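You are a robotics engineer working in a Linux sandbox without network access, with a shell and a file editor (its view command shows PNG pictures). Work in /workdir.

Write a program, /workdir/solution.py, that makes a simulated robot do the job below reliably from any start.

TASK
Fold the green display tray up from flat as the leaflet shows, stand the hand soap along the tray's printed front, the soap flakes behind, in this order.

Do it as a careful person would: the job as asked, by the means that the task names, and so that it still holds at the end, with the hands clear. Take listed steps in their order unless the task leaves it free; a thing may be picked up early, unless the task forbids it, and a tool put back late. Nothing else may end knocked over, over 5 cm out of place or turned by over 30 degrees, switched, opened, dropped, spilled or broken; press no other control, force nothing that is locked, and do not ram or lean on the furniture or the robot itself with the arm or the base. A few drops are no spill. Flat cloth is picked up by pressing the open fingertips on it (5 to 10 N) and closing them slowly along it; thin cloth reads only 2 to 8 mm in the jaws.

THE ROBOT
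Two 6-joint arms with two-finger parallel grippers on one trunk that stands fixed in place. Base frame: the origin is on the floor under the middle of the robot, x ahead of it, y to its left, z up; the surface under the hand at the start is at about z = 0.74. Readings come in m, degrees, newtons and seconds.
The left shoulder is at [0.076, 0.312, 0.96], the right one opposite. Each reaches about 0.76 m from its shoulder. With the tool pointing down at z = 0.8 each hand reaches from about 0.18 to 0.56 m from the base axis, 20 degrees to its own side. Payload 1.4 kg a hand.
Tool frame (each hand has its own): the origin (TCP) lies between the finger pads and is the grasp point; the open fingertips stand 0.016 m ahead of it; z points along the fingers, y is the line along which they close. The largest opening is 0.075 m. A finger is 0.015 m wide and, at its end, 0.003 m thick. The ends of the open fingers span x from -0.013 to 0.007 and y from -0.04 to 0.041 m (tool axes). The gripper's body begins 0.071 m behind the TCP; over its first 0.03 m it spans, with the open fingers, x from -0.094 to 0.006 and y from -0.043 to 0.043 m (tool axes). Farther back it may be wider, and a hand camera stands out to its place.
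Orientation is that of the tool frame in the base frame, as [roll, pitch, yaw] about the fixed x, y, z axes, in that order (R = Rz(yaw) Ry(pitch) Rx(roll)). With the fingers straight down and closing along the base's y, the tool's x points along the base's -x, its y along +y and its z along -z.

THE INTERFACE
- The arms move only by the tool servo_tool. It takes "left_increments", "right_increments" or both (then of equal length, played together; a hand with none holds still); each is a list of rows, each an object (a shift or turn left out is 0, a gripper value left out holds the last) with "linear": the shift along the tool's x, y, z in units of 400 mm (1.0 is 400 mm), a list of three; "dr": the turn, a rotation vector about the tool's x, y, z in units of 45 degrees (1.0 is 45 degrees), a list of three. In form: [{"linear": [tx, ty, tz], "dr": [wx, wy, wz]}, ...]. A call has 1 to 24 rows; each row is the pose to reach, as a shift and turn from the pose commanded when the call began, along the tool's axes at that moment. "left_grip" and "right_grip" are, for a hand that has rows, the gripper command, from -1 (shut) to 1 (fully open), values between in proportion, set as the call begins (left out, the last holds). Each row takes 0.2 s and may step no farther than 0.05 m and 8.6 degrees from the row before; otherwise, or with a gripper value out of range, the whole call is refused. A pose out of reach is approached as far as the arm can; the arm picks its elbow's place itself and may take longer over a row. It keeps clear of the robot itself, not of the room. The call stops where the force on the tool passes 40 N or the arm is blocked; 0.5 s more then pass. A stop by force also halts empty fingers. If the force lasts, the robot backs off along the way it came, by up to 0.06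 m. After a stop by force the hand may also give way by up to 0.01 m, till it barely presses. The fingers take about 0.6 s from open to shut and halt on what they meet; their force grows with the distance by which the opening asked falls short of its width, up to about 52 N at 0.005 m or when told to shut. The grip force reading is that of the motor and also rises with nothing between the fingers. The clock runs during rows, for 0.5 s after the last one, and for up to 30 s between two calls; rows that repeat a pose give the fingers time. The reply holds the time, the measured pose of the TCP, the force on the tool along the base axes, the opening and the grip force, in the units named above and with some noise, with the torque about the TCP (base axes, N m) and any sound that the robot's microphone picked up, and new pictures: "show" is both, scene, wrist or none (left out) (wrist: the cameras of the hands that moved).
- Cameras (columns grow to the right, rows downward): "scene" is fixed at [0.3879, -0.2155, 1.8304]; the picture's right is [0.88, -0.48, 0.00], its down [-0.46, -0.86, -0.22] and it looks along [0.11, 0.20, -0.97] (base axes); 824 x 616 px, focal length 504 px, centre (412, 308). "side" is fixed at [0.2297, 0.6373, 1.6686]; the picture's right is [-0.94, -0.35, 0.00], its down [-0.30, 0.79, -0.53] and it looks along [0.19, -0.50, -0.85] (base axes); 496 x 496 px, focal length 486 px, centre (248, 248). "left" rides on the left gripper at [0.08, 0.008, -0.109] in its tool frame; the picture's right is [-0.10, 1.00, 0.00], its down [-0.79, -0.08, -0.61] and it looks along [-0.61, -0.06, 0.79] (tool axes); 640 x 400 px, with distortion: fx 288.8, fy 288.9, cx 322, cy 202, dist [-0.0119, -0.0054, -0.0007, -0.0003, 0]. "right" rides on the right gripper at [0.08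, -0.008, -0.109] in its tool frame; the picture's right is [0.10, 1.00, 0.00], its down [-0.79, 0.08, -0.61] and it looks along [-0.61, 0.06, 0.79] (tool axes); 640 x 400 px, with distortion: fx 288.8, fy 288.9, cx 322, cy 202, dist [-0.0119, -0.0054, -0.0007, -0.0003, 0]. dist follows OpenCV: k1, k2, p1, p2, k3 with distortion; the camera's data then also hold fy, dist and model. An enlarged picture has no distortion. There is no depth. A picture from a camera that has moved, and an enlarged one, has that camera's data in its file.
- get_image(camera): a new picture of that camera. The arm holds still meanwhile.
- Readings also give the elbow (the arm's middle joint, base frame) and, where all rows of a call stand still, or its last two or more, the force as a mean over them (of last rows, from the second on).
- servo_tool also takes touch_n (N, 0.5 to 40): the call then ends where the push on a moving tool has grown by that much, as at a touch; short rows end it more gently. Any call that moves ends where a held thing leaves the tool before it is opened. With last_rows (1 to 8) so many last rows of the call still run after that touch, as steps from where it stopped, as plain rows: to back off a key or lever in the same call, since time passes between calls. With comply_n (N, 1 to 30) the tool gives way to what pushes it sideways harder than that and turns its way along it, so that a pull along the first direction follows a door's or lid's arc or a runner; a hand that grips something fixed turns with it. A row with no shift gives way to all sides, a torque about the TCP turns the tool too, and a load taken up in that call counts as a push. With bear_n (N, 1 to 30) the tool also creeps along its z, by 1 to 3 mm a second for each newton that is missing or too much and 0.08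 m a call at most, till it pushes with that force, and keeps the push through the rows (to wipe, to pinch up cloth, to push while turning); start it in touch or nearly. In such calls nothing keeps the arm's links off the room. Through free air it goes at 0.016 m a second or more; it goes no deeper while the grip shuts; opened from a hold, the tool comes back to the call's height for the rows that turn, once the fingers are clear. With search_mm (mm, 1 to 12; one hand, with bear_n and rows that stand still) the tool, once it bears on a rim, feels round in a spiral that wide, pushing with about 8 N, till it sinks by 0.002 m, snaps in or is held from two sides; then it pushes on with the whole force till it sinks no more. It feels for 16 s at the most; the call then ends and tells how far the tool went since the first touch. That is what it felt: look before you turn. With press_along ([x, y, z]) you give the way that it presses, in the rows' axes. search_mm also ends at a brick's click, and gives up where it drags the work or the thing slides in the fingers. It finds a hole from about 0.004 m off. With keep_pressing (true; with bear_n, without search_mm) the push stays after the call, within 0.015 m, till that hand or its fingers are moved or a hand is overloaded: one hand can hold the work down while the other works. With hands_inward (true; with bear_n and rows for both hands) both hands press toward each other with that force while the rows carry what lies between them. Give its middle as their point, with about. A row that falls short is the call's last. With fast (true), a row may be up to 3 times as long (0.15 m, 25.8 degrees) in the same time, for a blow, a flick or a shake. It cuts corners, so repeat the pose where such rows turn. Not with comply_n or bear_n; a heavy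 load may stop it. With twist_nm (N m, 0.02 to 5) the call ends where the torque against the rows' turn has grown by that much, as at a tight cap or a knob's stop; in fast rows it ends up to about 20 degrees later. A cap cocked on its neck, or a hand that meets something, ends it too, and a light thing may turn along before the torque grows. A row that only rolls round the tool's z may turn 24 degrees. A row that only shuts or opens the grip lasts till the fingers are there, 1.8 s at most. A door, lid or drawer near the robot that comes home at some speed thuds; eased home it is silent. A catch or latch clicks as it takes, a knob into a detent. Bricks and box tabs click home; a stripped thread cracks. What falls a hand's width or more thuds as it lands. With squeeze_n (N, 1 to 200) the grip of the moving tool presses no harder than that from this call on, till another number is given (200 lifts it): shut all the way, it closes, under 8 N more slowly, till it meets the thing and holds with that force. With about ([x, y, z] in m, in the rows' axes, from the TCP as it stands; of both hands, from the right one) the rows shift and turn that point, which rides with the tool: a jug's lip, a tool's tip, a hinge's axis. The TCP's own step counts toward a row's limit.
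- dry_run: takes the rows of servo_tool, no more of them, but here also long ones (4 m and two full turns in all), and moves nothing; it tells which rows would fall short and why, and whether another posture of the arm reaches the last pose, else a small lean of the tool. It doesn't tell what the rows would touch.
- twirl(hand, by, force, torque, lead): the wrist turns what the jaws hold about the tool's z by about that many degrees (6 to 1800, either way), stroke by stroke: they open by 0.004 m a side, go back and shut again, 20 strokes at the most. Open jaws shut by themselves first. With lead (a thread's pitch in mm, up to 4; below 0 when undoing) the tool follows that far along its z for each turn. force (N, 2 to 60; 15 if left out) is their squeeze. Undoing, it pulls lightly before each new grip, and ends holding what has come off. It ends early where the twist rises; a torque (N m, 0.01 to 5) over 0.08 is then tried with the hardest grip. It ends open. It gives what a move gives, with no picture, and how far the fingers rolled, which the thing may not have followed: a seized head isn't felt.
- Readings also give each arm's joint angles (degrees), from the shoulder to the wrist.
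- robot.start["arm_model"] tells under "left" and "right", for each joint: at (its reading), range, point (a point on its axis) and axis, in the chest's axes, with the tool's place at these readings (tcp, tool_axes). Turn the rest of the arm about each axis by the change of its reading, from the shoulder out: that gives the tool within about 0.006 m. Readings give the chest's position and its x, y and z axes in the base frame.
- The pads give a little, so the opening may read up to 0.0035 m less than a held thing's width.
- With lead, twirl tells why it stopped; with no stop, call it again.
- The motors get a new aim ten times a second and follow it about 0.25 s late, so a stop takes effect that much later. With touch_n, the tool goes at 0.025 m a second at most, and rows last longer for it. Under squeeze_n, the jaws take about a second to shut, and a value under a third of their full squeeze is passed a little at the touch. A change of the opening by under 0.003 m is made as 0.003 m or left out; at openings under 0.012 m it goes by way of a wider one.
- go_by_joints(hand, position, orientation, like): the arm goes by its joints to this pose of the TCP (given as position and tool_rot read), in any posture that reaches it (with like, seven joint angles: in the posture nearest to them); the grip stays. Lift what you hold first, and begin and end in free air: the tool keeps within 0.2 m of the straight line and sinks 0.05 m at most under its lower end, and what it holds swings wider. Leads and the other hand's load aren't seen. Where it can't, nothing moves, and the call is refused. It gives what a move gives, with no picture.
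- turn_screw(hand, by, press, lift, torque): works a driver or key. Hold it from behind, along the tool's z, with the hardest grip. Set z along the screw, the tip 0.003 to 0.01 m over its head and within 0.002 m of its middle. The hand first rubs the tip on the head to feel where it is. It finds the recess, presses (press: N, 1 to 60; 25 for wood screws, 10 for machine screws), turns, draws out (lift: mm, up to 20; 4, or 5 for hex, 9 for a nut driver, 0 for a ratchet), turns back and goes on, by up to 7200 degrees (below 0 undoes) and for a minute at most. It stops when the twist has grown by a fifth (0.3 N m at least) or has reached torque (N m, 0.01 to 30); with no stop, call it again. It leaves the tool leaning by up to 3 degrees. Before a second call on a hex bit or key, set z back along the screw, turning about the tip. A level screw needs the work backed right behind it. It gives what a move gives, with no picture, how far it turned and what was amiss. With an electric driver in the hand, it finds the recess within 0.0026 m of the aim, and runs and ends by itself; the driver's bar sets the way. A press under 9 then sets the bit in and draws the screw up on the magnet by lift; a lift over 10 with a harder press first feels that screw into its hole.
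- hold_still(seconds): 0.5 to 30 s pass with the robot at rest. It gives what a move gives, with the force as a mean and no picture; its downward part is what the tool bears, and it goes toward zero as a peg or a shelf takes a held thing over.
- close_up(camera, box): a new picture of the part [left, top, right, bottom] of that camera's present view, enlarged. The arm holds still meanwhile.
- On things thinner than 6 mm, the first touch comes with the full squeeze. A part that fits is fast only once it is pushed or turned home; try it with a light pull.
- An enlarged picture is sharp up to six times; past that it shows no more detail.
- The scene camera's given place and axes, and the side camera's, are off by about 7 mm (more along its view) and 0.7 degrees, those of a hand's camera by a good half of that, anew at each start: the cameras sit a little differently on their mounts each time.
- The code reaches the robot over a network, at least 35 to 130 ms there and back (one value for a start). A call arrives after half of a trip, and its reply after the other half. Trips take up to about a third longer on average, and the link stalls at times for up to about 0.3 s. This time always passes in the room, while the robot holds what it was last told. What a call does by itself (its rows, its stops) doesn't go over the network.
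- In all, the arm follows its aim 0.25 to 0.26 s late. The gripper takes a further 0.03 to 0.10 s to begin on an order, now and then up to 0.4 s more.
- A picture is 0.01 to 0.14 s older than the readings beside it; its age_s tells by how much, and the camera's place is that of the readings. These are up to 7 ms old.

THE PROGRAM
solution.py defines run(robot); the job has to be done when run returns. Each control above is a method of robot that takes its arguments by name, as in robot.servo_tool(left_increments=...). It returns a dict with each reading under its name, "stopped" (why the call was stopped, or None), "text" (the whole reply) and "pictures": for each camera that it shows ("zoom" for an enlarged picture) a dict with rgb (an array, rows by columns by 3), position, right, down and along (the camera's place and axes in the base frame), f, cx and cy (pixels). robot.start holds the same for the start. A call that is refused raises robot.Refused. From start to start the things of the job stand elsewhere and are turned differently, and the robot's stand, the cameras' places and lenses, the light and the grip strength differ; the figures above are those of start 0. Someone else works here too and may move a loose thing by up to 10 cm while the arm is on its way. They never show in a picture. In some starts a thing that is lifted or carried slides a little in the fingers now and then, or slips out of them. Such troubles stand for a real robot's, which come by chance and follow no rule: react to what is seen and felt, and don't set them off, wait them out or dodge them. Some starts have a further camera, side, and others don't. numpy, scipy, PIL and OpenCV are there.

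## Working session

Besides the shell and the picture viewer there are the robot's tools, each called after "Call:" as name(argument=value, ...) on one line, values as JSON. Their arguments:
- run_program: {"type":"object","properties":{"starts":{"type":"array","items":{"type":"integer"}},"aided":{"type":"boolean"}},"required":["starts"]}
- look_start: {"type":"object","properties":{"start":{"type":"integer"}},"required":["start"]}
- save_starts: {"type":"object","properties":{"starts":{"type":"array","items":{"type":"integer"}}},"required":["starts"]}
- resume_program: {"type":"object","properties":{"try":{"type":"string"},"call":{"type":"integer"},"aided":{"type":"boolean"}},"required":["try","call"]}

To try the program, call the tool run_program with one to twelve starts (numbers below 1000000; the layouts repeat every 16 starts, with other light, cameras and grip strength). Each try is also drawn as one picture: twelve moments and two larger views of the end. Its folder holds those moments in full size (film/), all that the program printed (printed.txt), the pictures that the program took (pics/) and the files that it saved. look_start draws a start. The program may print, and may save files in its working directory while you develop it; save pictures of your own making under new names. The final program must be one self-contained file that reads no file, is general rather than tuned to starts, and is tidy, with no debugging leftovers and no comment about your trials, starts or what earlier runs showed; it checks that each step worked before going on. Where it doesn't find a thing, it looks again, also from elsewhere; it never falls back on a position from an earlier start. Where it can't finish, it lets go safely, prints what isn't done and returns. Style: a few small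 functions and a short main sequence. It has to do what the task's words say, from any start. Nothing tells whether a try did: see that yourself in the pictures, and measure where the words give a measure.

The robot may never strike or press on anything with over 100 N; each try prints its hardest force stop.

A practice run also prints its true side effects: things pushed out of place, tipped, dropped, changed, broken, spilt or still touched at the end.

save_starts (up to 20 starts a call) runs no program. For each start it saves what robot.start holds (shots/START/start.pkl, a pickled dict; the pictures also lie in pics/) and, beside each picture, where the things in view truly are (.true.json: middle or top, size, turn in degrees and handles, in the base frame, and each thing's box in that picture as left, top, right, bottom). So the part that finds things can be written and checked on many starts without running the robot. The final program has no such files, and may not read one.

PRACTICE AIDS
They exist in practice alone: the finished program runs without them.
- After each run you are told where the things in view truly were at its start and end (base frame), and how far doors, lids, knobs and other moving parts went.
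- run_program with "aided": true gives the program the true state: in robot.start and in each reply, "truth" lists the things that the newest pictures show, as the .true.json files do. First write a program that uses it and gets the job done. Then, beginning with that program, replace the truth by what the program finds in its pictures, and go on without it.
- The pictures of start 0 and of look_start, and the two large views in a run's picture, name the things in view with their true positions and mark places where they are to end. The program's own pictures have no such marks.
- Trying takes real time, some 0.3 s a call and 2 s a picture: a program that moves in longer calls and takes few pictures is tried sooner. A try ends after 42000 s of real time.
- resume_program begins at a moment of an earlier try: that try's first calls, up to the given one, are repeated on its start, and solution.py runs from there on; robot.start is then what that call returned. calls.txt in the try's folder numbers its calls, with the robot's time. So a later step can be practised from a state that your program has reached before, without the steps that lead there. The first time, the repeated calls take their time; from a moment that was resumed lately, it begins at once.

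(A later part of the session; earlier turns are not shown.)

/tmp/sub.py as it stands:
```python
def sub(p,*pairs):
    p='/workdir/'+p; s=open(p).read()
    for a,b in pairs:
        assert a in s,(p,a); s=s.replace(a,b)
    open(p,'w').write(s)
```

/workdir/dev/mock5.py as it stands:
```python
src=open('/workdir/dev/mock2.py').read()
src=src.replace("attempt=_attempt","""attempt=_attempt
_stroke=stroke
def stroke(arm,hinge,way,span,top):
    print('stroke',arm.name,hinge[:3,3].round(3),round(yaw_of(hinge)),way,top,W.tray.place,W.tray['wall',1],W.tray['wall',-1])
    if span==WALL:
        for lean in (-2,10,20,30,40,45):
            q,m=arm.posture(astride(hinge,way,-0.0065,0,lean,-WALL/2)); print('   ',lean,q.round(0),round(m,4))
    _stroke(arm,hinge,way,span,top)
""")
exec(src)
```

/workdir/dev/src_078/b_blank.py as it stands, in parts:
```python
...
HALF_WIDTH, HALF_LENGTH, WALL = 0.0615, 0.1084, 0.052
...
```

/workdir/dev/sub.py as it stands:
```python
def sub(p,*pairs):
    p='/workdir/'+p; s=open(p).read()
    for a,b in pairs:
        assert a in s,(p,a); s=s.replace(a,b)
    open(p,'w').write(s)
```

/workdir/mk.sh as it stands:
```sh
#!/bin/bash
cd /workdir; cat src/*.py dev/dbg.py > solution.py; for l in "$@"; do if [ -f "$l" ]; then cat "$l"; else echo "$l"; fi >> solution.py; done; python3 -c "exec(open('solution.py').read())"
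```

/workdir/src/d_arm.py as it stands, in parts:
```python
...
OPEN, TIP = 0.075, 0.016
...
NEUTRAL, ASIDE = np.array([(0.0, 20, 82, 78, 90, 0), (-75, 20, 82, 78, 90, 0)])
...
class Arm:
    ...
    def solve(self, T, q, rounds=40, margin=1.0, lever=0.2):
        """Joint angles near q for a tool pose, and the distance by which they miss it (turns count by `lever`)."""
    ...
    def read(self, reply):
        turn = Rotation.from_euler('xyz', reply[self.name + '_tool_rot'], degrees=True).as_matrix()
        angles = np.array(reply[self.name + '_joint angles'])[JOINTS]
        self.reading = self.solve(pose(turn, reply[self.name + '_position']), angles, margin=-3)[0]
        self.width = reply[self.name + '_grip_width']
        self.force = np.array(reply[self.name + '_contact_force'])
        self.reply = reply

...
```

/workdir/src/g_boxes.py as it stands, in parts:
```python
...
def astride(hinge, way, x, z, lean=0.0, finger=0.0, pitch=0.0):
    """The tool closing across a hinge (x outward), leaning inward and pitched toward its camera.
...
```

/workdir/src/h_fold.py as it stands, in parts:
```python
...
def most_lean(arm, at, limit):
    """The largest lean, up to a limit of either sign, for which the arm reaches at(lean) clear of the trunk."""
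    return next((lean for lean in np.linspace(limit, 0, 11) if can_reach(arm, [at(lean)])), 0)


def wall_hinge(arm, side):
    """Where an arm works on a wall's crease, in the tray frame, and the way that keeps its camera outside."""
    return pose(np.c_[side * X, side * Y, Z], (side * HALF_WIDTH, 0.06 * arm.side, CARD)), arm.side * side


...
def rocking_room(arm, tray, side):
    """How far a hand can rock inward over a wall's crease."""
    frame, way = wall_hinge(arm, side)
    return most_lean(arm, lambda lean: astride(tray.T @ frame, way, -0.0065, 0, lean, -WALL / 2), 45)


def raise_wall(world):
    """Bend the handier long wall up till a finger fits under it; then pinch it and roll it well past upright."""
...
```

```bash
cd /workdir && python3 - <<'EOF'
exec(open('dev/sub.py').read())
sub('src/h_fold.py',("""    frame, way = wall_hinge(arm, side)
    return most_lean(arm, lambda lean: astride(tray.T @ frame, way, -0.0065, 0, lean, -WALL / 2), 45)
""","""    frame, way = wall_hinge(arm, side)
    if arm.solve(astride(tray.T @ frame, way, -0.008, 0.012, -2, -OPEN / 2), NEUTRAL, 80)[1] > 0.001:
        return 0
    return most_lean(arm, lambda lean: astride(tray.T @ frame, way, -0.0065, 0, lean, -WALL / 2), 45)
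"""))
EOF
sed -i 's/^    if span==WALL:/    if 0:/' dev/mock5.py
(python3 dev/mock5.py 5 0 1 2 3 4 6 7 > /tmp/a.txt 2>&1 & python3 dev/mock5.py 13 8 9 10 11 12 14 15 > /tmp/b.txt 2>&1; wait); cat /tmp/a.txt /tmp/b.txt | grep -v ' 84.0 84.0' | cut -c1-260
```

```text
stroke right [ 0.364 -0.054  0.743] 175 1 31.5 [ 0.43  0.   -5.  ] 0.0 0.0
stroke right [ 0.364 -0.054  0.743] 175 1 31.5 [ 0.43  0.   -5.  ] 0.0 12.95
stroke right [ 0.364 -0.054  0.743] 175 1 31.5 [ 0.43  0.   -5.  ] 0.0 22.015
stroke right [ 0.364 -0.054  0.743] 175 1 31.5 [ 0.43  0.   -5.  ] 0.0 28.3605
stroke right [ 0.431 -0.086  0.743] -45 -1 45.0 [  0.43   0.   -45.  ] 0.0 84.0
stroke right [ 0.431 -0.086  0.743] -45 -1 45.0 [  0.43   0.   -45.  ] 22.4 84.0
5 front -1 OK 13s [ 0.45 -0.26]>[ 0.44 -0.53] fR(90,0,0) [0.62 0.28]>[0.44 0.52] sL(90,30,0) [0.67 0.39]>[0.45 0.25] sL(0,45,0) sL(90,15,0) sL(90,15,8) sL(90,0,0) fR(90,30,0) TURN1 fR(90,65,0) {}
stroke right [ 0.357 -0.021  0.743] 150 1 40.5 [  0.44   0.   -30.  ] 0.0 0.0
stroke right [ 0.357 -0.021  0.743] 150 1 40.5 [  0.44   0.   -30.  ] 0.0 19.25
stroke right [ 0.437 -0.086  0.743] -48 -1 45.0 [  0.44   0.   -47.5 ] 0.0 84.0
stroke right [ 0.437 -0.086  0.743] -48 -1 45.0 [  0.44   0.   -47.5 ] 22.4 84.0
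0 front -1 OK 11s [ 0.41 -0.28]>[ 0.42 -0.53] fR(90,0,0) [0.46 0.45]>[0.45 0.52] sL(90,0,0) [0.48 0.3 ]>[0.39 0.61] sL(90,0,0) [ 0.63 -0.31]>[ 0.56 -0.51] fR(-90,30,0) [0.68 0.29]>[0.45 0.25] sL(90,45,0) sL(90,15,0) sL(90,0,0) sL(90,0,0) fR(90,30,0) fR(-90,30,
stroke right [0.284 0.006 0.743] 132 1 45.0 [  0.37   0.   -48.  ] 0.0 0.0
stroke right [0.284 0.006 0.743] 132 1 45.0 [  0.37   0.   -48.  ] 0.0 22.4
stroke right [0.284 0.006 0.743] 132 1 45.0 [  0.37   0.   -48.  ] 0.0 38.08
stroke right [ 0.393 -0.083  0.743] -30 -1 45.0 [  0.37   0.   -30.  ] 0.0 84.0
stroke right [ 0.393 -0.083  0.743] -30 -1 45.0 [  0.37   0.   -30.  ] 22.4 84.0
1 front -1 OK 13s [ 0.22 -0.22]>[ 0.23 -0.53] fR(90,-15,-8) [0.24 0.42]>[0.25 0.52] sL(-90,0,0) [0.33 0.28]>[0.38 0.52] sL(90,0,0) [ 0.42 -0.24]>[ 0.42 -0.53] fR(90,0,0) [0.53 0.37]>[0.32 0.62] sL(-90,15,0) sL(90,15,0) sL(-90,0,0) sL(-90,0,0) fR(90,30,0) [ 0.2
stroke right [ 0.284 -0.     0.743] 136 1 45.0 [  0.37   0.   -44.  ] 0.0 0.0
stroke right [ 0.284 -0.     0.743] 136 1 45.0 [  0.37   0.   -44.  ] 0.0 22.4
stroke right [ 0.284 -0.     0.743] 136 1 45.0 [  0.37   0.   -44.  ] 0.0 38.08
stroke right [ 0.393 -0.083  0.743] -30 -1 45.0 [  0.37   0.   -30.  ] 0.0 84.0
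stroke right [ 0.393 -0.083  0.743] -30 -1 45.0 [  0.37   0.   -30.  ] 22.4 84.0
2 front -1 OK 9s [0.27 0.35]>[0.26 0.52] sL(-90,0,0) [ 0.31 -0.49]>[ 0.32 -0.53] fR(90,0,0) [0.37 0.27]>[0.39 0.52] sL(90,0,0) [ 0.43 -0.39]>[ 0.46 -0.52] fR(90,0,0) [0.57 0.32]>[0.5  0.51] sL(90,15,0) sL(90,15,0) sL(90,0,0) sL(-90,0,0) fR(90,30,0) fR(90,15,0)
stroke right [ 0.285 -0.009  0.743] 142 1 45.0 [  0.37   0.   -38.  ] 0.0 0.0
stroke right [ 0.285 -0.009  0.743] 142 1 45.0 [  0.37   0.   -38.  ] 0.0 22.4
stroke right [ 0.285 -0.009  0.743] 142 1 45.0 [  0.37   0.   -38.  ] 0.0 38.08
stroke right [ 0.393 -0.083  0.743] -30 -1 45.0 [  0.37   0.   -30.  ] 0.0 84.0
stroke right [ 0.393 -0.083  0.743] -30 -1 45.0 [  0.37   0.   -30.  ] 22.4 84.0
3 front 1 OK 10s [0.33 0.13]>[0.33 0.52] sL(-90,0,0) [ 0.33 -0.47]>[ 0.34 -0.53] fR(90,0,0) [0.41 0.24]>[0.46 0.52] sL(-90,0,0) [0.5  0.32]>[0.57 0.49] sL(90,15,0) [ 0.55 -0.44]>[ 0.47 -0.51] fR(-90,30,0) sL(-90,15,0) sL(-90,15,0) [0.57 0.49]>[0.45 0.25] sL(90
stroke right [ 0.302 -0.052  0.743] 173 1 40.5 [ 0.37  0.   -7.  ] 0.0 0.0
stroke right [ 0.302 -0.052  0.743] 173 1 40.5 [ 0.37  0.   -7.  ] 0.0 19.25
stroke right [ 0.302 -0.052  0.743] 173 1 40.5 [ 0.37  0.   -7.  ] 0.0 32.725
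stroke right [ 0.393 -0.083  0.743] -30 -1 45.0 [  0.37   0.   -30.  ] 0.0 84.0
stroke right [ 0.393 -0.083  0.743] -30 -1 45.0 [  0.37   0.   -30.  ] 22.4 84.0
4 front -1 OK 9s [0.28 0.13]>[0.31 0.52] sL(90,0,0) [0.3  0.24]>[0.45 0.52] sL(90,0,0) [ 0.36 -0.47]>[ 0.35 -0.53] fR(90,0,0) [ 0.48 -0.44]>[ 0.49 -0.51] fR(90,15,0) [0.48 0.29]>[0.56 0.5 ] sL(90,15,0) sL(90,15,0) sL(90,0,0) sL(90,15,0) fR(90,30,0) fR(90,15,0)
stroke left [0.297 0.046 0.743] -168 -1 45.0 [ 0.37  0.   12.  ] 0.0 0.0
stroke left [0.297 0.046 0.743] -168 -1 45.0 [ 0.37  0.   12.  ] 0.0 22.4
stroke left [0.393 0.083 0.743] 30 1 45.0 [ 0.37  0.   30.  ] 0.0 84.0
stroke left [0.393 0.083 0.743] 30 1 45.0 [ 0.37  0.   30.  ] 22.4 84.0
6 front 1 OK 10s [ 0.31 -0.31]>[ 0.31 -0.53] fR(-90,0,0) [0.35 0.31]>[0.35 0.52] sL(90,0,0) [0.4  0.41]>[0.46 0.51] sL(-90,0,0) [ 0.44 -0.34]>[ 0.45 -0.52] fR(90,0,0) [0.6  0.11]>[0.33 0.64] sL(-90,55,0) sL(-90,15,0) sL(90,15,0) sL(-90,0,0) fR(90,15,0) fR(-90,
stroke left [0.305 0.057 0.743] -177 -1 40.5 [0.37 0.   3.  ] 0.0 0.0
stroke left [0.305 0.057 0.743] -177 -1 40.5 [0.37 0.   3.  ] 0.0 19.25
stroke left [0.305 0.057 0.743] -177 -1 40.5 [0.37 0.   3.  ] 0.0 32.725
stroke left [0.393 0.083 0.743] 30 1 45.0 [ 0.37  0.   30.  ] 0.0 84.0
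stroke left [0.393 0.083 0.743] 30 1 45.0 [ 0.37  0.   30.  ] 22.4 84.0
7 front 1 OK 9s [0.29 0.23]>[0.3  0.52] sL(90,0,0) [ 0.33 -0.37]>[ 0.34 -0.53] fR(90,0,0) [0.39 0.28]>[0.43 0.52] sL(90,0,0) [0.54 0.24]>[0.54 0.5 ] sL(90,15,0) [ 0.55 -0.31]>[ 0.26 -0.63] fR(-90,0,0) sL(90,15,0) sL(90,15,0) sL(90,0,0) fR(90,15,0) fR(-90,15,0)
stroke left [ 0.32  -0.032  0.743] -114 -1 45.0 [ 0.4  0.  66. ] 0.0 0.0
stroke left [ 0.32  -0.032  0.743] -114 -1 45.0 [ 0.4  0.  66. ] 0.0 22.4
stroke left [0.412 0.085 0.743] 37 1 45.0 [ 0.4  0.  37.5] 0.0 84.0
stroke left [0.412 0.085 0.743] 37 1 45.0 [ 0.4  0.  37.5] 22.4 84.0
13 front -1 OK 14s [ 0.39 -0.25]>[ 0.39 -0.53] fR(-90,0,0) [0.4  0.35]>[0.4  0.52] sL(90,0,0) [0.52 0.29]>[0.51 0.51] sL(-90,15,0) [0.63 0.32]>[0.6  0.44] sL(90,45,0) [0.6  0.44]>[0.45 0.25] sL(90,30,0) sL(90,15,0) sL(90,0,0) sL(-90,15,0) fR(-90,30,0) TURN-1 f
stroke right [ 0.43  -0.061  0.743] -1 -1 45.0 [ 0.37  0.   -1.  ] 0.0 0.0
stroke right [ 0.43  -0.061  0.743] -1 -1 45.0 [ 0.37  0.   -1.  ] 22.4 0.0
stroke right [ 0.43  -0.061  0.743] -1 -1 45.0 [ 0.37  0.   -1.  ] 38.08 0.0
stroke right [ 0.287 -0.021  0.743] 150 1 45.0 [  0.37   0.   -30.  ] 84.0 0.0
stroke right [ 0.287 -0.021  0.743] 150 1 45.0 [  0.37   0.   -30.  ] 84.0 22.4
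stroke right [ 0.287 -0.021  0.743] 150 1 45.0 [  0.37   0.   -30.  ] 84.0 38.08
8 front 1 OK 12s [ 0.32 -0.26]>[ 0.32 -0.53] fR(90,0,0) [0.33 0.37]>[0.33 0.52] sL(90,0,0) [0.34 0.17]>[0.46 0.52] sL(90,0,0) [0.49 0.28]>[0.3  0.64] sL(90,0,0) [ 0.5  -0.41]>[ 0.46 -0.51] fR(90,0,0) sL(90,15,0) sL(90,15,0) sL(90,0,0) fR(90,15,0) fR(90,15,0) {
stroke left [0.302 0.052 0.743] -173 -1 40.5 [0.37 0.   7.  ] 0.0 0.0
stroke left [0.302 0.052 0.743] -173 -1 40.5 [0.37 0.   7.  ] 0.0 19.25
stroke left [0.302 0.052 0.743] -173 -1 40.5 [0.37 0.   7.  ] 0.0 32.725
stroke left [0.393 0.083 0.743] 30 1 45.0 [ 0.37  0.   30.  ] 0.0 84.0
stroke left [0.393 0.083 0.743] 30 1 45.0 [ 0.37  0.   30.  ] 22.4 84.0
9 front -1 OK 13s [0.3  0.45]>[0.3  0.52] sL(90,0,0) [ 0.42 -0.27]>[ 0.42 -0.53] fR(90,0,0) [0.44 0.37]>[0.44 0.52] sL(-90,0,0) [ 0.53 -0.17]>[ 0.27 -0.52] fR(-90,15,0) [0.54 0.3 ]>[0.38 0.62] sL(90,15,0) sL(-90,15,0) sL(90,0,0) sL(90,0,0) [ 0.27 -0.52]>[ 0.45
stroke left [0.28  0.044 0.743] -165 -1 45.0 [ 0.355  0.002 15.   ] 0.0 0.0
stroke left [0.28  0.044 0.743] -165 -1 45.0 [ 0.355  0.002 15.   ] 0.0 22.4
stroke left [0.393 0.083 0.743] 30 1 45.0 [ 0.37  0.   30.  ] 0.0 84.0
stroke left [0.393 0.083 0.743] 30 1 45.0 [ 0.37  0.   30.  ] 22.4 84.0
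10 front 1 OK 9s [0.26 0.31]>[0.26 0.52] sL(90,0,0) [ 0.33 -0.32]>[ 0.34 -0.53] fR(-90,0,0) [0.41 0.23]>[0.39 0.55] sL(-90,0,0) [0.45 0.44]>[0.31 0.63] sL(90,0,0) [ 0.56 -0.04]>[ 0.47 -0.51] fR(90,30,0) sL(180,15,0) sL(-90,15,0) sL(90,0,0) fR(90,15,0) fR(-90,1
stroke right [ 0.293 -0.038  0.743] 162 1 45.0 [  0.37   0.   -18.  ] 0.0 0.0
stroke right [ 0.293 -0.038  0.743] 162 1 45.0 [  0.37   0.   -18.  ] 0.0 22.4
stroke right [ 0.393 -0.083  0.743] -30 -1 45.0 [  0.37   0.   -30.  ] 0.0 84.0
stroke right [ 0.393 -0.083  0.743] -30 -1 45.0 [  0.37   0.   -30.  ] 22.4 84.0
11 front 1 OK 9s [ 0.34 -0.39]>[ 0.35 -0.53] fR(90,0,0) [0.42 0.41]>[0.42 0.52] sL(-90,0,0) [ 0.49 -0.37]>[ 0.48 -0.51] fR(-90,15,0) [0.54 0.29]>[0.34 0.61] sL(90,0,0) [0.64 0.24]>[0.53 0.51] sL(-90,30,0) sL(-90,15,0) sL(-90,15,0) sL(90,0,0) fR(-90,15,0) fR(90
stroke left [0.294 0.039 0.743] -163 -1 45.0 [ 0.37  0.   17.  ] 0.0 0.0
stroke left [0.294 0.039 0.743] -163 -1 45.0 [ 0.37  0.   17.  ] 0.0 22.4
stroke left [0.393 0.083 0.743] 30 1 45.0 [ 0.37  0.   30.  ] 0.0 84.0
stroke left [0.393 0.083 0.743] 30 1 45.0 [ 0.37  0.   30.  ] 22.4 84.0
12 front 1 OK 8s [0.42 0.28]>[0.43 0.52] sL(90,0,0) [ 0.54 -0.37]>[ 0.33 -0.54] fR(90,15,0) [0.55 0.21]>[0.3  0.52] sL(90,15,0) [0.56 0.12]>[0.54 0.5 ] sL(90,30,0) sL(90,15,0) sL(90,15,0) sL(90,0,0) fR(90,15,0) fR(90,15,0) {'raise the long walls': 0.01}
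stroke left [0.291 0.063 0.743] -173 -1 45.0 [0.359 0.011 7.   ] 0.0 0.0
stroke left [0.291 0.063 0.743] -173 -1 45.0 [0.359 0.011 7.   ] 0.0 22.4
stroke left [0.393 0.083 0.743] 30 1 45.0 [ 0.37  0.   30.  ] 0.0 84.0
stroke left [0.393 0.083 0.743] 30 1 45.0 [ 0.37  0.   30.  ] 22.4 84.0
14 front -1 OK 8s [0.28 0.32]>[0.29 0.52] sL(90,0,0) [0.41 0.31]>[0.43 0.52] sL(-90,0,0) [ 0.42 -0.35]>[ 0.42 -0.53] fR(90,0,0) [ 0.51 -0.21]>[ 0.31 -0.62] fR(90,0,0) [0.57 0.06]>[0.36 0.6 ] sL(180,30,0) sL(-90,15,0) sL(90,0,0) sL(90,0,0) fR(90,30,0) fR(90,15,
stroke left [0.444 0.067 0.743] 7 1 45.0 [0.39 0.   7.  ] 0.0 0.0
stroke left [0.444 0.067 0.743] 7 1 45.0 [0.39 0.   7.  ] 22.4 0.0
stroke left [0.444 0.067 0.743] 7 1 45.0 [0.39 0.   7.  ] 38.08 0.0
stroke left [0.305 0.014 0.743] -145 -1 45.0 [ 0.39  0.   35.  ] 84.0 0.0
stroke left [0.305 0.014 0.743] -145 -1 45.0 [ 0.39  0.   35.  ] 84.0 22.4
15 front -1 OK 10s [ 0.4  -0.23]>[ 0.4  -0.53] fR(90,0,0) [0.41 0.36]>[0.41 0.52] sL(90,0,0) [0.56 0.34]>[0.34 0.59] sL(-90,0,0) [ 0.57 -0.24]>[ 0.35 -0.63] fR(90,30,0) [0.72 0.38]>[0.45 0.25] sL(0,45,8) sL(90,15,0) sL(90,0,0) sL(-90,0,0) fR(90,30,0) fR(90,15,
```

```bash
cd /workdir && rm -rf runs/07* runs/08* && cp -r src dev/src_088 && ./mk.sh && du -sh runs
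```

```text
287M	runs
```

Call:
run_program(starts=[45,37,32,19], aided=true)

```text
start 45: the program ran to its end; ended at 2193 s after 953 calls; force stops 0; side effects: none; picture: runs/088_start45/film.png
truly, at the start (base frame, m): green display tray middle [0.462, 0.059, 0.741], turned -24.0 degrees; hand soap box middle [0.631, 0.325, 0.78], turned 54.0 degrees; hand soap box middle [0.399, 0.346, 0.78], turned -80.0 degrees; hand soap box middle [0.516, 0.289, 0.78], turned -154.0 degrees; soap flakes box middle [0.387, -0.251, 0.802], turned 140.0 degrees; soap flakes box middle [0.711, -0.387, 0.802], turned 78.0 degrees; green display tray front wall middle [0.426, -0.022, 0.741], turned to 0.0 degrees (shut 90.0, open 0.0); green display tray left front ear middle [0.306, 0.034, 0.741], turned to 0.0 degrees (shut 90.0, open 0.0); green display tray left outer wall middle [0.339, 0.114, 0.741], turned to 0.0 degrees (shut 90.0, open 0.0); green display tray left wall top middle [0.311, 0.126, 0.741], turned to -0.0 degrees (shut 90.0, open 0.0); green display tray right front ear middle [0.547, -0.074, 0.741], turned to 0.0 degrees (shut 90.0, open 0.0); green display tray left inner wall middle [0.285, 0.138, 0.741], turned to -0.0 degrees (shut 90.0, open 0.0); green display tray right outer wall middle [0.585, 0.003, 0.741], turned to 0.0 degrees (shut 90.0, open 0.0); green display tray left back ear middle [0.377, 0.192, 0.741], turned to 0.0 degrees (shut 90.0, open 0.0); green display tray back wall middle [0.498, 0.139, 0.741], turned to 0.0 degrees (shut 90.0, open 0.0); green display tray right wall top middle [0.612, -0.009, 0.741], turned to 0.0 degrees (shut 90.0, open 0.0)
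truly, at the end (base frame, m): green display tray middle [0.387, 0.001, 0.741], turned -90.0 degrees; hand soap box middle [0.353, -0.065, 0.783], turned -90.0 degrees; hand soap box middle [0.353, -0.001, 0.783], turned 89.0 degrees; hand soap box middle [0.354, 0.068, 0.783], turned 91.0 degrees; soap flakes box middle [0.417, 0.051, 0.805], turned -90.0 degrees; soap flakes box middle [0.416, -0.05, 0.805], turned 90.0 degrees; green display tray left wall top middle [0.386, 0.106, 0.794], turned to 92.1 degrees (shut 90.0, open 0.0); green display tray right wall top middle [0.387, -0.104, 0.794], turned to 93.9 degrees (shut 90.0, open 0.0); green display tray left front ear middle [0.352, 0.106, 0.767], turned to 89.5 degrees (shut 90.0, open 0.0); green display tray left outer wall middle [0.386, 0.109, 0.768], turned to 89.5 degrees (shut 90.0, open 0.0); green display tray left inner wall middle [0.386, 0.102, 0.768], turned to 87.1 degrees (shut 90.0, open 0.0); green display tray right outer wall middle [0.387, -0.108, 0.768], turned to 89.5 degrees (shut 90.0, open 0.0); green display tray right front ear middle [0.352, -0.104, 0.767], turned to 89.5 degrees (shut 90.0, open 0.0); green display tray right inner wall middle [0.387, -0.1, 0.768], turned to 85.3 degrees (shut 90.0, open 0.0); green display tray left back ear middle [0.421, 0.106, 0.767], turned to 89.5 degrees (shut 90.0, open 0.0); green display tray right back ear middle [0.422, -0.104, 0.767], turned to 89.5 degrees (shut 90.0, open 0.0)
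truly, parts that move: green display tray front wall turns from 90 (shut) to 0 (open) degrees: 0 at the start, 0 to 138.3 on the way, 89.4 at the end; green display tray left front ear turns from 90 (shut) to 0 (open) degrees: 0 at the start, -5.1 to 172 on the way, 89.5 at the end; green display tray left outer wall turns from 90 (shut) to 0 (open) degrees: 0 at the start, -0.1 to 91.8 on the way, 89.5 at the end; green display tray left wall top turns from 90 (shut) to 0 (open) degrees: -0 at the start, -1.6 to 92.3 on the way, 92.1 at the end; green display tray right front ear turns from 90 (shut) to 0 (open) degrees: 0 at the start, -5.1 to 172 on the way, 89.5 at the end; green display tray left inner wall turns from 90 (shut) to 0 (open) degrees: -0 at the start, -0 to 120.6 on the way, 87.1 at the end; green display tray right outer wall turns from 90 (shut) to 0 (open) degrees: 0 at the start, -0.1 to 89.6 on the way, 89.5 at the end; green display tray left back ear turns from 90 (shut) to 0 (open) degrees: 0 at the start, -6.7 to 172 on the way, 89.5 at the end
The tray is folded and filled.

start 37: the program ran to its end; ended at 1198 s after 487 calls; force stops 0; side effects: none; picture: runs/088_start37/film.png
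truly, at the start (base frame, m): green display tray middle [0.484, 0.096, 0.741], turned -95.0 degrees; hand soap box middle [0.556, 0.49, 0.78], turned -2.0 degrees; hand soap box middle [0.672, 0.389, 0.78], turned 81.0 degrees; hand soap box middle [0.625, 0.278, 0.78], turned 4.0 degrees; soap flakes box middle [0.449, -0.255, 0.802], turned -98.0 degrees; soap flakes box middle [0.698, -0.195, 0.802], turned 97.0 degrees; green display tray right front ear middle [0.387, -0.029, 0.741], turned to 0.0 degrees (shut 90.0, open 0.0); green display tray front wall middle [0.396, 0.103, 0.741], turned to 0.0 degrees (shut 90.0, open 0.0); green display tray right wall top middle [0.471, -0.068, 0.741], turned to 0.0 degrees (shut 90.0, open 0.0); green display tray right outer wall middle [0.473, -0.039, 0.741], turned to 0.0 degrees (shut 90.0, open 0.0); green display tray right inner wall middle [0.469, -0.098, 0.741], turned to 0.0 degrees (shut 90.0, open 0.0); green display tray right back ear middle [0.56, -0.042, 0.741], turned to 0.0 degrees (shut 90.0, open 0.0); green display tray left front ear middle [0.408, 0.234, 0.741], turned to 0.0 degrees (shut 90.0, open 0.0); green display tray back wall middle [0.572, 0.089, 0.741], turned to 0.0 degrees (shut 90.0, open 0.0); green display tray left inner wall middle [0.499, 0.29, 0.741], turned to 0.0 degrees (shut 90.0, open 0.0); green display tray left wall top middle [0.497, 0.26, 0.741], turned to 0.0 degrees (shut 90.0, open 0.0)
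truly, at the end (base frame, m): green display tray middle [0.449, 0.001, 0.741], turned -139.0 degrees; hand soap box middle [0.556, 0.49, 0.78], turned -2.0 degrees; hand soap box middle [0.672, 0.389, 0.78], turned 81.0 degrees; hand soap box middle [0.437, 0.51, 0.78], turned 31.0 degrees; soap flakes box middle [0.443, -0.541, 0.802], turned 147.0 degrees; soap flakes box middle [0.698, -0.195, 0.802], turned 97.0 degrees; green display tray left front ear middle [0.504, 0.138, 0.766], turned to -1.2 degrees (shut 90.0, open 0.0); green display tray right back ear middle [0.402, -0.146, 0.76], turned to 1.0 degrees (shut 90.0, open 0.0); green display tray front wall middle [0.406, 0.05, 0.768], turned to 81.6 degrees (shut 90.0, open 0.0); green display tray right inner wall middle [0.303, -0.127, 0.742], turned to 0.0 degrees (shut 90.0, open 0.0); green display tray right wall top middle [0.325, -0.108, 0.742], turned to -0.0 degrees (shut 90.0, open 0.0); green display tray right outer wall middle [0.348, -0.088, 0.742], turned to 0.4 degrees (shut 90.0, open 0.0); green display tray back wall middle [0.502, -0.059, 0.76], turned to 44.6 degrees (shut 90.0, open 0.0); green display tray left outer wall middle [0.55, 0.09, 0.742], turned to 0.3 degrees (shut 90.0, open 0.0); green display tray left wall top middle [0.573, 0.11, 0.742], turned to 0.0 degrees (shut 90.0, open 0.0); green display tray left inner wall middle [0.595, 0.129, 0.742], turned to -0.0 degrees (shut 90.0, open 0.0)
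truly, parts that move: green display tray right front ear turns from 90 (shut) to 0 (open) degrees: 0 at the start, -4.9 to 0 on the way, -1.1 at the end; green display tray front wall turns from 90 (shut) to 0 (open) degrees: 0 at the start, 0 to 138.2 on the way, 81.6 at the end; green display tray right wall top turns from 90 (shut) to 0 (open) degrees: 0 at the start, 0 to 0 on the way, -0 at the end; green display tray right outer wall turns from 90 (shut) to 0 (open) degrees: 0 at the start, 0 to 1.3 on the way, 0.4 at the end; green display tray right inner wall turns from 90 (shut) to 0 (open) degrees: 0 at the start, 0 to 0 on the way, 0 at the end; green display tray right back ear turns from 90 (shut) to 0 (open) degrees: 0 at the start, 0 to 1.3 on the way, 1 at the end; green display tray left front ear turns from 90 (shut) to 0 (open) degrees: 0 at the start, -4.9 to 0 on the way, -1.2 at the end; green display tray back wall turns from 90 (shut) to 0 (open) degrees: 0 at the start, 0 to 79.3 on the way, 44.6 at the end
Not done: raise the long walls; find the printed front; fold the left ears in; fold the right ears in; roll the left end over; press the left end home; roll the right end over; press the right end home; stand soap box 1 in the tray; stand soap box 2 in the tray; stand soap box 3 in the tray; stand flakes box 1 in the tray; stand flakes box 2 in the tray

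start 32: the program ran to its end; ended at 2437 s after 1054 calls; force stops 0; side effects: none; picture: runs/088_start32/film.png
truly, at the start (base frame, m): green display tray middle [0.485, 0.008, 0.741], turned -120.0 degrees; hand soap box middle [0.682, 0.291, 0.78], turned 11.0 degrees; hand soap box middle [0.484, 0.297, 0.78], turned -78.0 degrees; hand soap box middle [0.463, 0.451, 0.78], turned 28.0 degrees; soap flakes box middle [0.411, -0.279, 0.802], turned 106.0 degrees; soap flakes box middle [0.633, -0.306, 0.802], turned 153.0 degrees; green display tray right inner wall middle [0.389, -0.16, 0.741], turned to 0.0 degrees (shut 90.0, open 0.0); green display tray right wall top middle [0.403, -0.135, 0.741], turned to 0.0 degrees (shut 90.0, open 0.0); green display tray left front ear middle [0.476, 0.166, 0.741], turned to 0.0 degrees (shut 90.0, open 0.0)
truly, at the end (base frame, m): green display tray middle [0.422, -0.014, 0.741], turned -94.0 degrees; hand soap box middle [0.385, -0.08, 0.783], turned -94.0 degrees; hand soap box middle [0.393, 0.056, 0.783], turned 86.0 degrees; hand soap box middle [0.388, -0.016, 0.783], turned -94.0 degrees; soap flakes box middle [0.455, 0.035, 0.805], turned 86.0 degrees; soap flakes box middle [0.446, -0.068, 0.805], turned -94.0 degrees; green display tray left wall top middle [0.43, 0.091, 0.794], turned to 91.5 degrees (shut 90.0, open 0.0); green display tray right wall top middle [0.415, -0.119, 0.794], turned to 93.5 degrees (shut 90.0, open 0.0); green display tray left front ear middle [0.395, 0.093, 0.767], turned to 89.5 degrees (shut 90.0, open 0.0); green display tray left outer wall middle [0.43, 0.094, 0.768], turned to 89.5 degrees (shut 90.0, open 0.0); green display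 tray right outer wall middle [0.415, -0.123, 0.768], turned to 89.5 degrees (shut 90.0, open 0.0); green display tray left inner wall middle [0.429, 0.087, 0.768], turned to 87.7 degrees (shut 90.0, open 0.0); green display tray right front ear middle [0.381, -0.117, 0.767], turned to 89.5 degrees (shut 90.0, open 0.0); green display tray right inner wall middle [0.415, -0.115, 0.768], turned to 85.7 degrees (shut 90.0, open 0.0); green display tray right back ear middle [0.45, -0.122, 0.767], turned to 89.5 degrees (shut 90.0, open 0.0); green display tray left back ear middle [0.464, 0.088, 0.767], turned to 89.5 degrees (shut 90.0, open 0.0)
truly, parts that move: green display tray right inner wall turns from 90 (shut) to 0 (open) degrees: 0 at the start, 0 to 106.3 on the way, 85.7 at the end; green display tray right wall top turns from 90 (shut) to 0 (open) degrees: 0 at the start, 0 to 98 on the way, 93.5 at the end; green display tray left front ear turns from 90 (shut) to 0 (open) degrees: 0 at the start, -5.5 to 172 on the way, 89.5 at the end; green display tray left inner wall turns from 90 (shut) to 0 (open) degrees: 0 at the start, 0 to 119.1 on the way, 87.7 at the end; green display tray left wall top turns from 90 (shut) to 0 (open) degrees: 0 at the start, -0.5 to 91.6 on the way, 91.5 at the end; green display tray left outer wall turns from 90 (shut) to 0 (open) degrees: 0 at the start, -0.1 to 90.5 on the way, 89.5 at the end; green display tray front wall turns from 90 (shut) to 0 (open) degrees: 0 at the start, 0 to 138.6 on the way, 89.4 at the end; green display tray left back ear turns from 90 (shut) to 0 (open) degrees: 0 at the start, -7.4 to 172 on the way, 89.5 at the end
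The tray is folded and filled.

start 19: the program ran to its end; ended at 2217 s after 938 calls; force stops 0; side effects: none; picture: runs/088_start19/film.png
truly, at the start (base frame, m): green display tray middle [0.453, -0.136, 0.741], turned 52.0 degrees; hand soap box middle [0.331, 0.129, 0.78], turned -178.0 degrees; hand soap box middle [0.495, 0.319, 0.78], turned -72.0 degrees; hand soap box middle [0.412, 0.243, 0.78], turned -175.0 degrees; soap flakes box middle [0.554, -0.442, 0.802], turned -125.0 degrees; soap flakes box middle [0.334, -0.47, 0.802], turned 17.0 degrees; green display tray left back ear middle [0.303, -0.186, 0.741], turned to 0.0 degrees (shut 90.0, open 0.0); green display tray left outer wall middle [0.369, -0.242, 0.741], turned to 0.0 degrees (shut 90.0, open 0.0); green display tray left wall top middle [0.351, -0.265, 0.741], turned to 0.0 degrees (shut 90.0, open 0.0); green display tray left inner wall middle [0.332, -0.288, 0.741], turned to 0.0 degrees (shut 90.0, open 0.0); green display tray back wall middle [0.384, -0.081, 0.741], turned to 0.0 degrees (shut 90.0, open 0.0); green display tray left front ear middle [0.439, -0.293, 0.741], turned to 0.0 degrees (shut 90.0, open 0.0); green display tray front wall middle [0.522, -0.19, 0.741], turned to 0.0 degrees (shut 90.0, open 0.0); green display tray right back ear middle [0.467, 0.022, 0.741], turned to 0.0 degrees (shut 90.0, open 0.0); green display tray right outer wall middle [0.537, -0.03, 0.741], turned to 0.0 degrees (shut 90.0, open 0.0); green display tray right wall top middle [0.555, -0.006, 0.741], turned to 0.0 degrees (shut 90.0, open 0.0)
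truly, at the end (base frame, m): green display tray middle [0.396, -0.008, 0.741], turned 90.0 degrees; hand soap box middle [0.61, 0.438, 0.78], turned -167.0 degrees; hand soap box middle [0.428, -0.075, 0.783], turned -89.0 degrees; hand soap box middle [0.43, -0.012, 0.783], turned 91.0 degrees; soap flakes box middle [0.471, -0.503, 0.802], turned 152.0 degrees; soap flakes box middle [0.339, -0.53, 0.802], turned -43.0 degrees; green display tray left wall top middle [0.396, -0.113, 0.794], turned to 94.9 degrees (shut 90.0, open 0.0); green display tray left outer wall middle [0.396, -0.116, 0.768], turned to 89.5 degrees (shut 90.0, open 0.0); green display tray right wall top middle [0.396, 0.097, 0.794], turned to 92.5 degrees (shut 90.0, open 0.0); green display tray left front ear middle [0.431, -0.113, 0.767], turned to 89.5 degrees (shut 90.0, open 0.0); green display tray left inner wall middle [0.396, -0.109, 0.768], turned to 84.3 degrees (shut 90.0, open 0.0); green display tray left back ear middle [0.362, -0.113, 0.767], turned to 89.5 degrees (shut 90.0, open 0.0); green display tray right outer wall middle [0.396, 0.101, 0.768], turned to 89.5 degrees (shut 90.0, open 0.0); green display tray right front ear middle [0.431, 0.097, 0.767], turned to 89.5 degrees (shut 90.0, open 0.0); green display tray right inner wall middle [0.396, 0.094, 0.768], turned to 86.8 degrees (shut 90.0, open 0.0); green display tray right back ear middle [0.362, 0.097, 0.767], turned to 89.5 degrees (shut 90.0, open 0.0)
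truly, parts that move: green display tray left back ear turns from 90 (shut) to 0 (open) degrees: 0 at the start, -3.9 to 172 on the way, 89.5 at the end; green display tray left outer wall turns from 90 (shut) to 0 (open) degrees: 0 at the start, -0.1 to 89.5 on the way, 89.5 at the end; green display tray left wall top turns from 90 (shut) to 0 (open) degrees: 0 at the start, 0 to 98.1 on the way, 94.9 at the end; green display tray left inner wall turns from 90 (shut) to 0 (open) degrees: 0 at the start, 0 to 96.6 on the way, 84.3 at the end; green display tray back wall turns from 90 (shut) to 0 (open) degrees: 0 at the start, 0 to 137.5 on the way, 89.9 at the end; green display tray left front ear turns from 90 (shut) to 0 (open) degrees: 0 at the start, -9.3 to 172 on the way, 89.5 at the end; green display tray front wall turns from 90 (shut) to 0 (open) degrees: 0 at the start, 0 to 140.9 on the way, 89.4 at the end; green display tray right back ear turns from 90 (shut) to 0 (open) degrees: 0 at the start, -3.9 to 172 on the way, 89.5 at the end
Not done: cut off by the development cap
```

```bash
cd /workdir; cat dev/lg.sh; for s in 45 37 32 19; do echo "#### $s"; dev/lg.sh 088_start$s | cut -c1-220; done
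```

```text
#!/bin/bash
# lg.sh RUN : anomalies only
awk '/^\[/{n=$1} /^==/{s=$0} /Trouble|SHORT|tracked|there|lock|calibr/ || (/^STOP/ && !/left the tool/) || (/^  pk/ && $4<0.8) {print n, substr($0,1,130)} /^==/{c[$0]++} END{for(k in c) if(c[k]>1) printf "%s x%d; ", substr(k,4),c[k]; print ""}' /workdir/runs/$1/log.txt
#### 45
 calibrated 0.99 [ 1.9  1.  -0.9 -0.4  0.7 -0.7] [-1.2  0.   1.   1.5  0.6 -0.6]
[49]   pk 68 r 0.78 tip 0,0,0 f -1,0,1,0,0,0
[49]   pk 107 l 0.65 tip 0,0,0 s 2,0,0,0,0,0
[463] Trouble: the fingers did not get round an end
[510]   lock 16 5.799999999999994 2
[613]   lock 16 10.599999999999998 2
[613]   tracked [0.81 0.8  0.67]
raise the long walls x12; roll the right end over x2; stand soap box 1 in the tray x2; press the right end home x2; stand flakes box 2 in the tray x2; roll the left end over x4; fold the left ears in x2; 
#### 37
 calibrated 0.99 [ 0.5  0.4  0.5  2.2  1.9 -0.8] [-0.2 -0.1  1.6  1.4 -1.3  0.9]
[44]   pk 81 r 0.78 tip 0,0,0 f -3,0,2,0,1,0
[226] Trouble: a wall was not gripped
[284] Trouble: a wall was not gripped
[302] Trouble: a wall was not gripped
[338] Trouble: a wall was not gripped
raise the long walls x20; 
#### 32
 calibrated 0.98 [-1.   0.3  0.5  1.9 -0.1  1.3] [ 1.5  0.4  0.3 -0.2  1.7 -0.6]
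[638] Trouble: the fingers did not get round an end
[688]   lock 16 11.399999999999999 2
[777]   lock 16 11.399999999999999 2
[837]   pk 856 l 0.70 tip 0,0,0 s -3,0,0,0,0,0
raise the long walls x20; roll the right end over x2; stand soap box 1 in the tray x2; roll the left end over x4; fold the left ears in x2; 
#### 19
 calibrated 0.99 [ 1.1  1.  -0.2  1.7  1.1  1.2] [-0.6  0.7  0.4  2.6  0.1 -3. ]
[38]   pk 68 l 0.33 tip 0,0,0 s 0,0,0,0,0,0
[38]   pk 74 l 0.33 tip 0,0,0 s 0,0,0,0,0,0
[38]   pk 82 l 0.33 tip 0,0,0 s 0,0,0,0,0,0
[38]   pk 88 l 0.33 tip 0,0,0 s 0,0,0,0,0,0
[38]   pk 95 l 0.33 tip 0,0,0 s 0,0,0,0,0,0
[38] Trouble: the fingers did not get round a box
[112] Trouble: the fingers did not get round a box
[381]   tracked [0.89 0.87 0.87]
[402]   tracked [0.87]
[522] Trouble: the fingers did not get round an end
[573]   lock 16 9.799999999999997 2
[665]   lock 16 12.2 2
[801] Trouble: a box was not gripped squarely
[801]   there soap [0.65  0.335] 0.10546875 64
[820]   pk 850 l 0.32 tip 0,0,0 s 0,0,0,0,0,0
[820]   pk 858 l 0.32 tip 0,0,0 s 0,0,0,0,0,0
[900]   pk 909 l 0.17 tip 0,0,0 s 0,0,0,0,0,0
[900] Trouble: the soap is not where it was
raise the long walls x15; roll the right end over x2; stand soap box 3 in the tray x2; stand soap box 1 in the tray x2; press the right end home x2; roll the left end over x4; stand soap box 2 in the tray x3; fold the le
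```

```bash
cd /workdir && for s in 45 37 32 19; do echo "#### $s"; grep -v '^  pk\|^  box\|^==' runs/088_start$s/log.txt | grep -v 'E[+-][+-][4-9][0-9]' | head -42 | cut -c1-150; done
```

```text
#### 45
calibrated 0.99 [ 1.9  1.  -0.9 -0.4  0.7 -0.7] [-1.2  0.   1.   1.5  0.6 -0.6]
edge 0.295 s[0.41 0.34] s[0.52 0.28] s[0.64 0.31] f[ 0.38 -0.26] f[ 0.7  -0.41]
[49] 151s 0.461,0.048,65 err -1,-11,-1.3
  aside flakes [ 0.3777 -0.2634] [ 0.38  -0.535]
  grip 90 0 0 0.055
  aside soap [0.4053 0.3382] [0.405 0.52 ]
  grip 90 0 0 0.052
  aside soap [0.5213 0.278 ] [0.515 0.505]
  grip 90 15 0 0.052
  aside soap [0.6358 0.3117] [0.6   0.435]
  grip 90 45 0 0.052
[118] 293s 0.419,0.015,67 err -1,-9,-1.0
[141] 361s 0.422,0.019,67 err -1,-8,-1.2 W-6/7
[163] 427s 0.428,0.031,67 err -0,-8,-0.9 W-11/13
[181] 465s 0.417,0.012,67 err -2,-8,-0.6 W-12/13
[203] 532s 0.423,0.021,67 err -1,-8,-0.8 W-26/27
[225] 591s 0.424,0.021,68 err 1,-7,-0.2 W+-4/0 W-50/51
[248] 674s 0.408,0.006,39 err -1,-8,-0.9 W-82/82
[268] 733s 0.408,0.004,39 err -1,-9,-0.9 W+4/6 W-82/82
[288] 795s 0.404,0.000,40 err -2,-9,-0.5 W+7/9 W-82/82
[308] 851s 0.397,-0.006,39 err -2,-9,-0.9 W+21/23 W-82/82
[328] 917s 0.396,-0.006,39 err -1,-8,-1.3 W+39/40 W-82/82
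[352] 990s 0.409,0.002,39 err -1,-8,-1.4 W+84/83 W-82/82
  print {1: array([0.], dtype=float32), -1: array([0.25], dtype=float32)}
[363] 1009s 0.408,0.001,39 err -2,-9,-1.5 W+84/83 W-82/82
[383] 1048s 0.387,0.004,1 err -1,-7,-1.2 W+83/83 W-82/82
  ear 0.0069
  ear 0.0085
  ear 0.0074
  ear 0.0067
Trouble: the fingers did not get round an end
STOP stopped in row 4 (right hand): the held thing left the tool; the commanded pose is now the measured one
STOP stopped in row 2 (right hand): the held thing left the tool; the commanded pose is now the measured one
  lock 16 5.799999999999994 2
STOP stopped in row 3 (left hand): the held thing left the tool; the commanded pose is now the measured one
STOP stopped in row 3 (left hand): the held thing left the tool; the commanded pose is now the measured one
STOP stopped in row 2 (left hand): the held thing left the tool; the commanded pose is now the measured one
  lock 16 10.599999999999998 2
  tracked [0.81 0.8  0.67]
  aside soap [0.6   0.435] [0.45 0.25]
  grip 90 30 0 0.052
  grip 90 15 0 0.052
#### 37
calibrated 0.99 [ 0.5  0.4  0.5  2.2  1.9 -0.8] [-0.2 -0.1  1.6  1.4 -1.3  0.9]
edge 0.330 s[0.61 0.28] s[0.66 0.39] s[0.55 0.5 ] f[ 0.44 -0.25]
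[44] 187s 0.473,0.099,-4 err -11,3,0.6
  aside flakes [ 0.4398 -0.2512] [ 0.44  -0.535]
  grip 90 0 0 0.055
  aside soap [0.6135 0.2812] [0.425 0.52 ]
  grip 90 30 0 0.0519
[109] 284s 0.445,0.011,-4 err -11,4,-0.3
[129] 343s 0.447,0.011,-4 err -10,3,-0.1 W-5/2
[151] 403s 0.452,0.012,-4 err -12,3,0.2 W-12/8
[170] 462s 0.465,0.013,-4 err -12,3,-0.1 W-13/10
[187] 493s 0.445,0.000,-5 err -11,2,0.2 W-11/10
[207] 548s 0.450,0.001,-5 err -12,3,0.4 W-17/16
[226] 608s 0.462,0.002,-5 err -11,3,0.1 W-20/20
Trouble: a wall was not gripped
[246] 642s 0.481,0.003,-4 err -11,4,-0.4 W-21/21
[264] 674s 0.447,-0.004,-6 err -10,3,-0.3 W-19/21
[284] 735s 0.454,-0.003,-7 err -10,3,0.4 W-24/25
Trouble: a wall was not gripped
[302] 767s 0.464,-0.005,-7 err -12,3,0.3 W-25/25
Trouble: a wall was not gripped
[320] 798s 0.477,-0.007,-7 err -11,3,0.4 W-25/25
[338] 824s 0.450,-0.006,-8 err -11,2,0.0 W-24/25
Trouble: a wall was not gripped
[358] 859s 0.471,-0.004,-8 err -12,3,0.3 W-25/26
[376] 893s 0.450,-0.007,-9 err -11,2,0.0 W-24/26
[399] 969s 0.443,-0.004,-48 err -10,2,0.5 W-83/82
[420] 1029s 0.441,-0.002,-48 err -10,2,0.4 W-83/82
[441] 1089s 0.441,-0.001,-48 err -10,2,0.1 W+13/14 W-82/82
[461] 1141s 0.439,0.002,-49 err -10,2,0.5 W+28/28 W-82/82
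[481] 1185s 0.439,0.003,-49 err -10,2,0.4 W+45/45 W-82/82
Not done: raise the long walls; find the printed front; fold the left ears in; fold the right ears in; roll the left end over; press the left end home
#### 32
calibrated 0.98 [-1.   0.3  0.5  1.9 -0.1  1.3] [ 1.5  0.4  0.3 -0.2  1.7 -0.6]
edge 0.340 s[0.47 0.3 ] s[0.45 0.46] s[0.67 0.3 ] f[ 0.63 -0.3 ] f[ 0.41 -0.28]
[37] 123s 0.480,0.014,-29 err -5,6,1.1
  aside flakes [ 0.4093 -0.2772] [ 0.43  -0.535]
  grip 90 0 0 0.0551
  aside soap [0.4511 0.4585] [0.45 0.52]
  grip 90 0 0 0.0518
  aside soap [0.4741 0.3031] [0.385 0.605]
  grip 90 0 0 0.0518
  aside flakes [ 0.6299 -0.2987] [ 0.57  -0.515]
  grip -90 30 0 0.0551
  aside soap [0.6715 0.2987] [0.615 0.47 ]
  grip 90 45 0 0.0518
[126] 313s 0.457,-0.002,-30 err -5,4,0.4
[149] 381s 0.456,0.000,-30 err -5,4,0.4 W+11/11
[172] 443s 0.455,0.002,-30 err -5,5,0.4 W+26/28
[193] 510s 0.455,0.002,-30 err -6,5,0.4 W+42/44
[216] 564s 0.459,-0.001,-29 err -5,4,1.0 W+51/52
[240] 639s 0.459,-0.009,-50 err -5,4,1.1 W+83/83
[263] 698s 0.467,-0.016,-50 err -5,4,0.5 W+82/83
[285] 764s 0.474,-0.021,-49 err -5,4,0.9 W+82/83
[305] 821s 0.481,-0.027,-48 err -4,4,0.6 W+82/83
[323] 856s 0.456,-0.011,-50 err -5,4,0.3 W+82/83
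[343] 918s 0.462,-0.016,-49 err -5,4,0.9 W+82/83
[363] 972s 0.469,-0.021,-49 err -5,4,0.5 W+82/83
[383] 1038s 0.474,-0.025,-48 err -5,4,1.0 W+81/83
[403] 1099s 0.482,-0.031,-48 err -4,4,0.5 W+81/83
[420] 1130s 0.451,-0.004,-50 err -5,4,0.3 W+82/83
[443] 1175s 0.457,-0.009,-49 err -6,4,0.9 W+82/83
[466] 1218s 0.462,-0.012,-49 err -5,4,0.4 W+82/83
[487] 1264s 0.468,-0.019,-49 err -5,4,0.2 W+82/83 W-12/14
[507] 1311s 0.473,-0.023,-49 err -5,4,0.4 W+82/82 W-30/32
[529] 1372s 0.453,-0.001,-50 err -5,4,0.2 W+82/82 W-83/83
  print {1: array([0.], dtype=float32), -1: array([0.259], dtype=float32)}
[539] 1385s 0.453,-0.000,-50 err -5,5,0.3 W+82/82 W-83/83
[557] 1415s 0.415,-0.007,-1 err -5,2,0.3 W+82/82 W-82/83
  ear 0.0066
  ear 0.0083
  ear 0.0073
  ear 0.0069
Trouble: the fingers did not get round an end
STOP stopped in row 3 (right hand): the held thing left the tool; the commanded pose is now the measured one
#### 19
calibrated 0.99 [ 1.1  1.  -0.2  1.7  1.1  1.2] [-0.6  0.7  0.4  2.6  0.1 -3. ]
edge 0.240 s[0.32 0.12] s[0.4  0.24] s[0.49 0.31] f[ 0.54 -0.45] f[ 0.32 -0.48]
[38] 115s 0.442,-0.142,-38 err -11,-6,-0.4
  aside flakes [ 0.3209 -0.4773] [ 0.32  -0.535]
  grip 90 0 0 0.0549
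  aside soap [0.3214 0.1214] [0.605 0.425]
  grip 90 30 0 0.0518
  aside soap [0.4035 0.2369] [0.65  0.335]
  grip 90 30 0 0.0524
  aside soap [0.4859 0.3108] [0.655 0.235]
  grip -90 30 0 0.0521
  aside flakes [ 0.5418 -0.4484] [ 0.455 -0.515]
Trouble: the fingers did not get round a box
[112] 266s 0.442,-0.143,-38 err -11,-7,-0.4
  aside flakes [ 0.5438 -0.4498] [ 0.455 -0.515]
Trouble: the fingers did not get round a box
[129] 296s 0.442,-0.143,-38 err -11,-7,-0.4
  aside flakes [ 0.5437 -0.4522] [ 0.455 -0.515]
  grip 90 30 0 0.0549
[155] 364s 0.385,-0.016,-42 err -9,-4,-0.4
[178] 429s 0.394,-0.024,-42 err -8,-4,0.1
[199] 495s 0.400,-0.030,-41 err -9,-4,-0.4
[214] 531s 0.376,-0.003,-42 err -9,-3,-0.5
[235] 593s 0.384,-0.010,-41 err -8,-4,0.3 W-13/12
[256] 660s 0.389,-0.015,-40 err -9,-4,-0.5 W-28/28
[276] 726s 0.393,-0.019,-40 err -9,-5,-0.5 W-45/44
[298] 809s 0.372,-0.007,-30 err -8,-4,-0.2 W-80/82
[320] 869s 0.369,-0.006,-30 err -8,-4,-0.1 W-80/82
[340] 934s 0.368,-0.006,-30 err -8,-4,-0.2 W+5/8 W-80/82
[361] 992s 0.360,-0.001,-31 err -8,-4,-0.5 W+18/21 W-80/81
[381] 1060s 0.358,-0.000,-31 err -8,-4,-0.5 W+37/39 W-80/81
  tracked [0.89 0.87 0.87]
[402] 1133s 0.373,-0.002,-29 err -10,-1,-0.4 W+85/84 W-84/78
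  print {1: array([0.197], dtype=float32), -1: array([0.], dtype=float32)}
  tracked [0.87]
[413] 1146s 0.374,-0.004,-29 err -9,-3,-0.5 W+84/84 W-79/78
[431] 1172s 0.385,-0.002,-1 err -8,-4,-0.5 W+83/84 W-81/82
  ear 0.0078
  ear 0.0078
  ear 0.0073
  ear 0.0081
Trouble: the fingers did not get round an end
```

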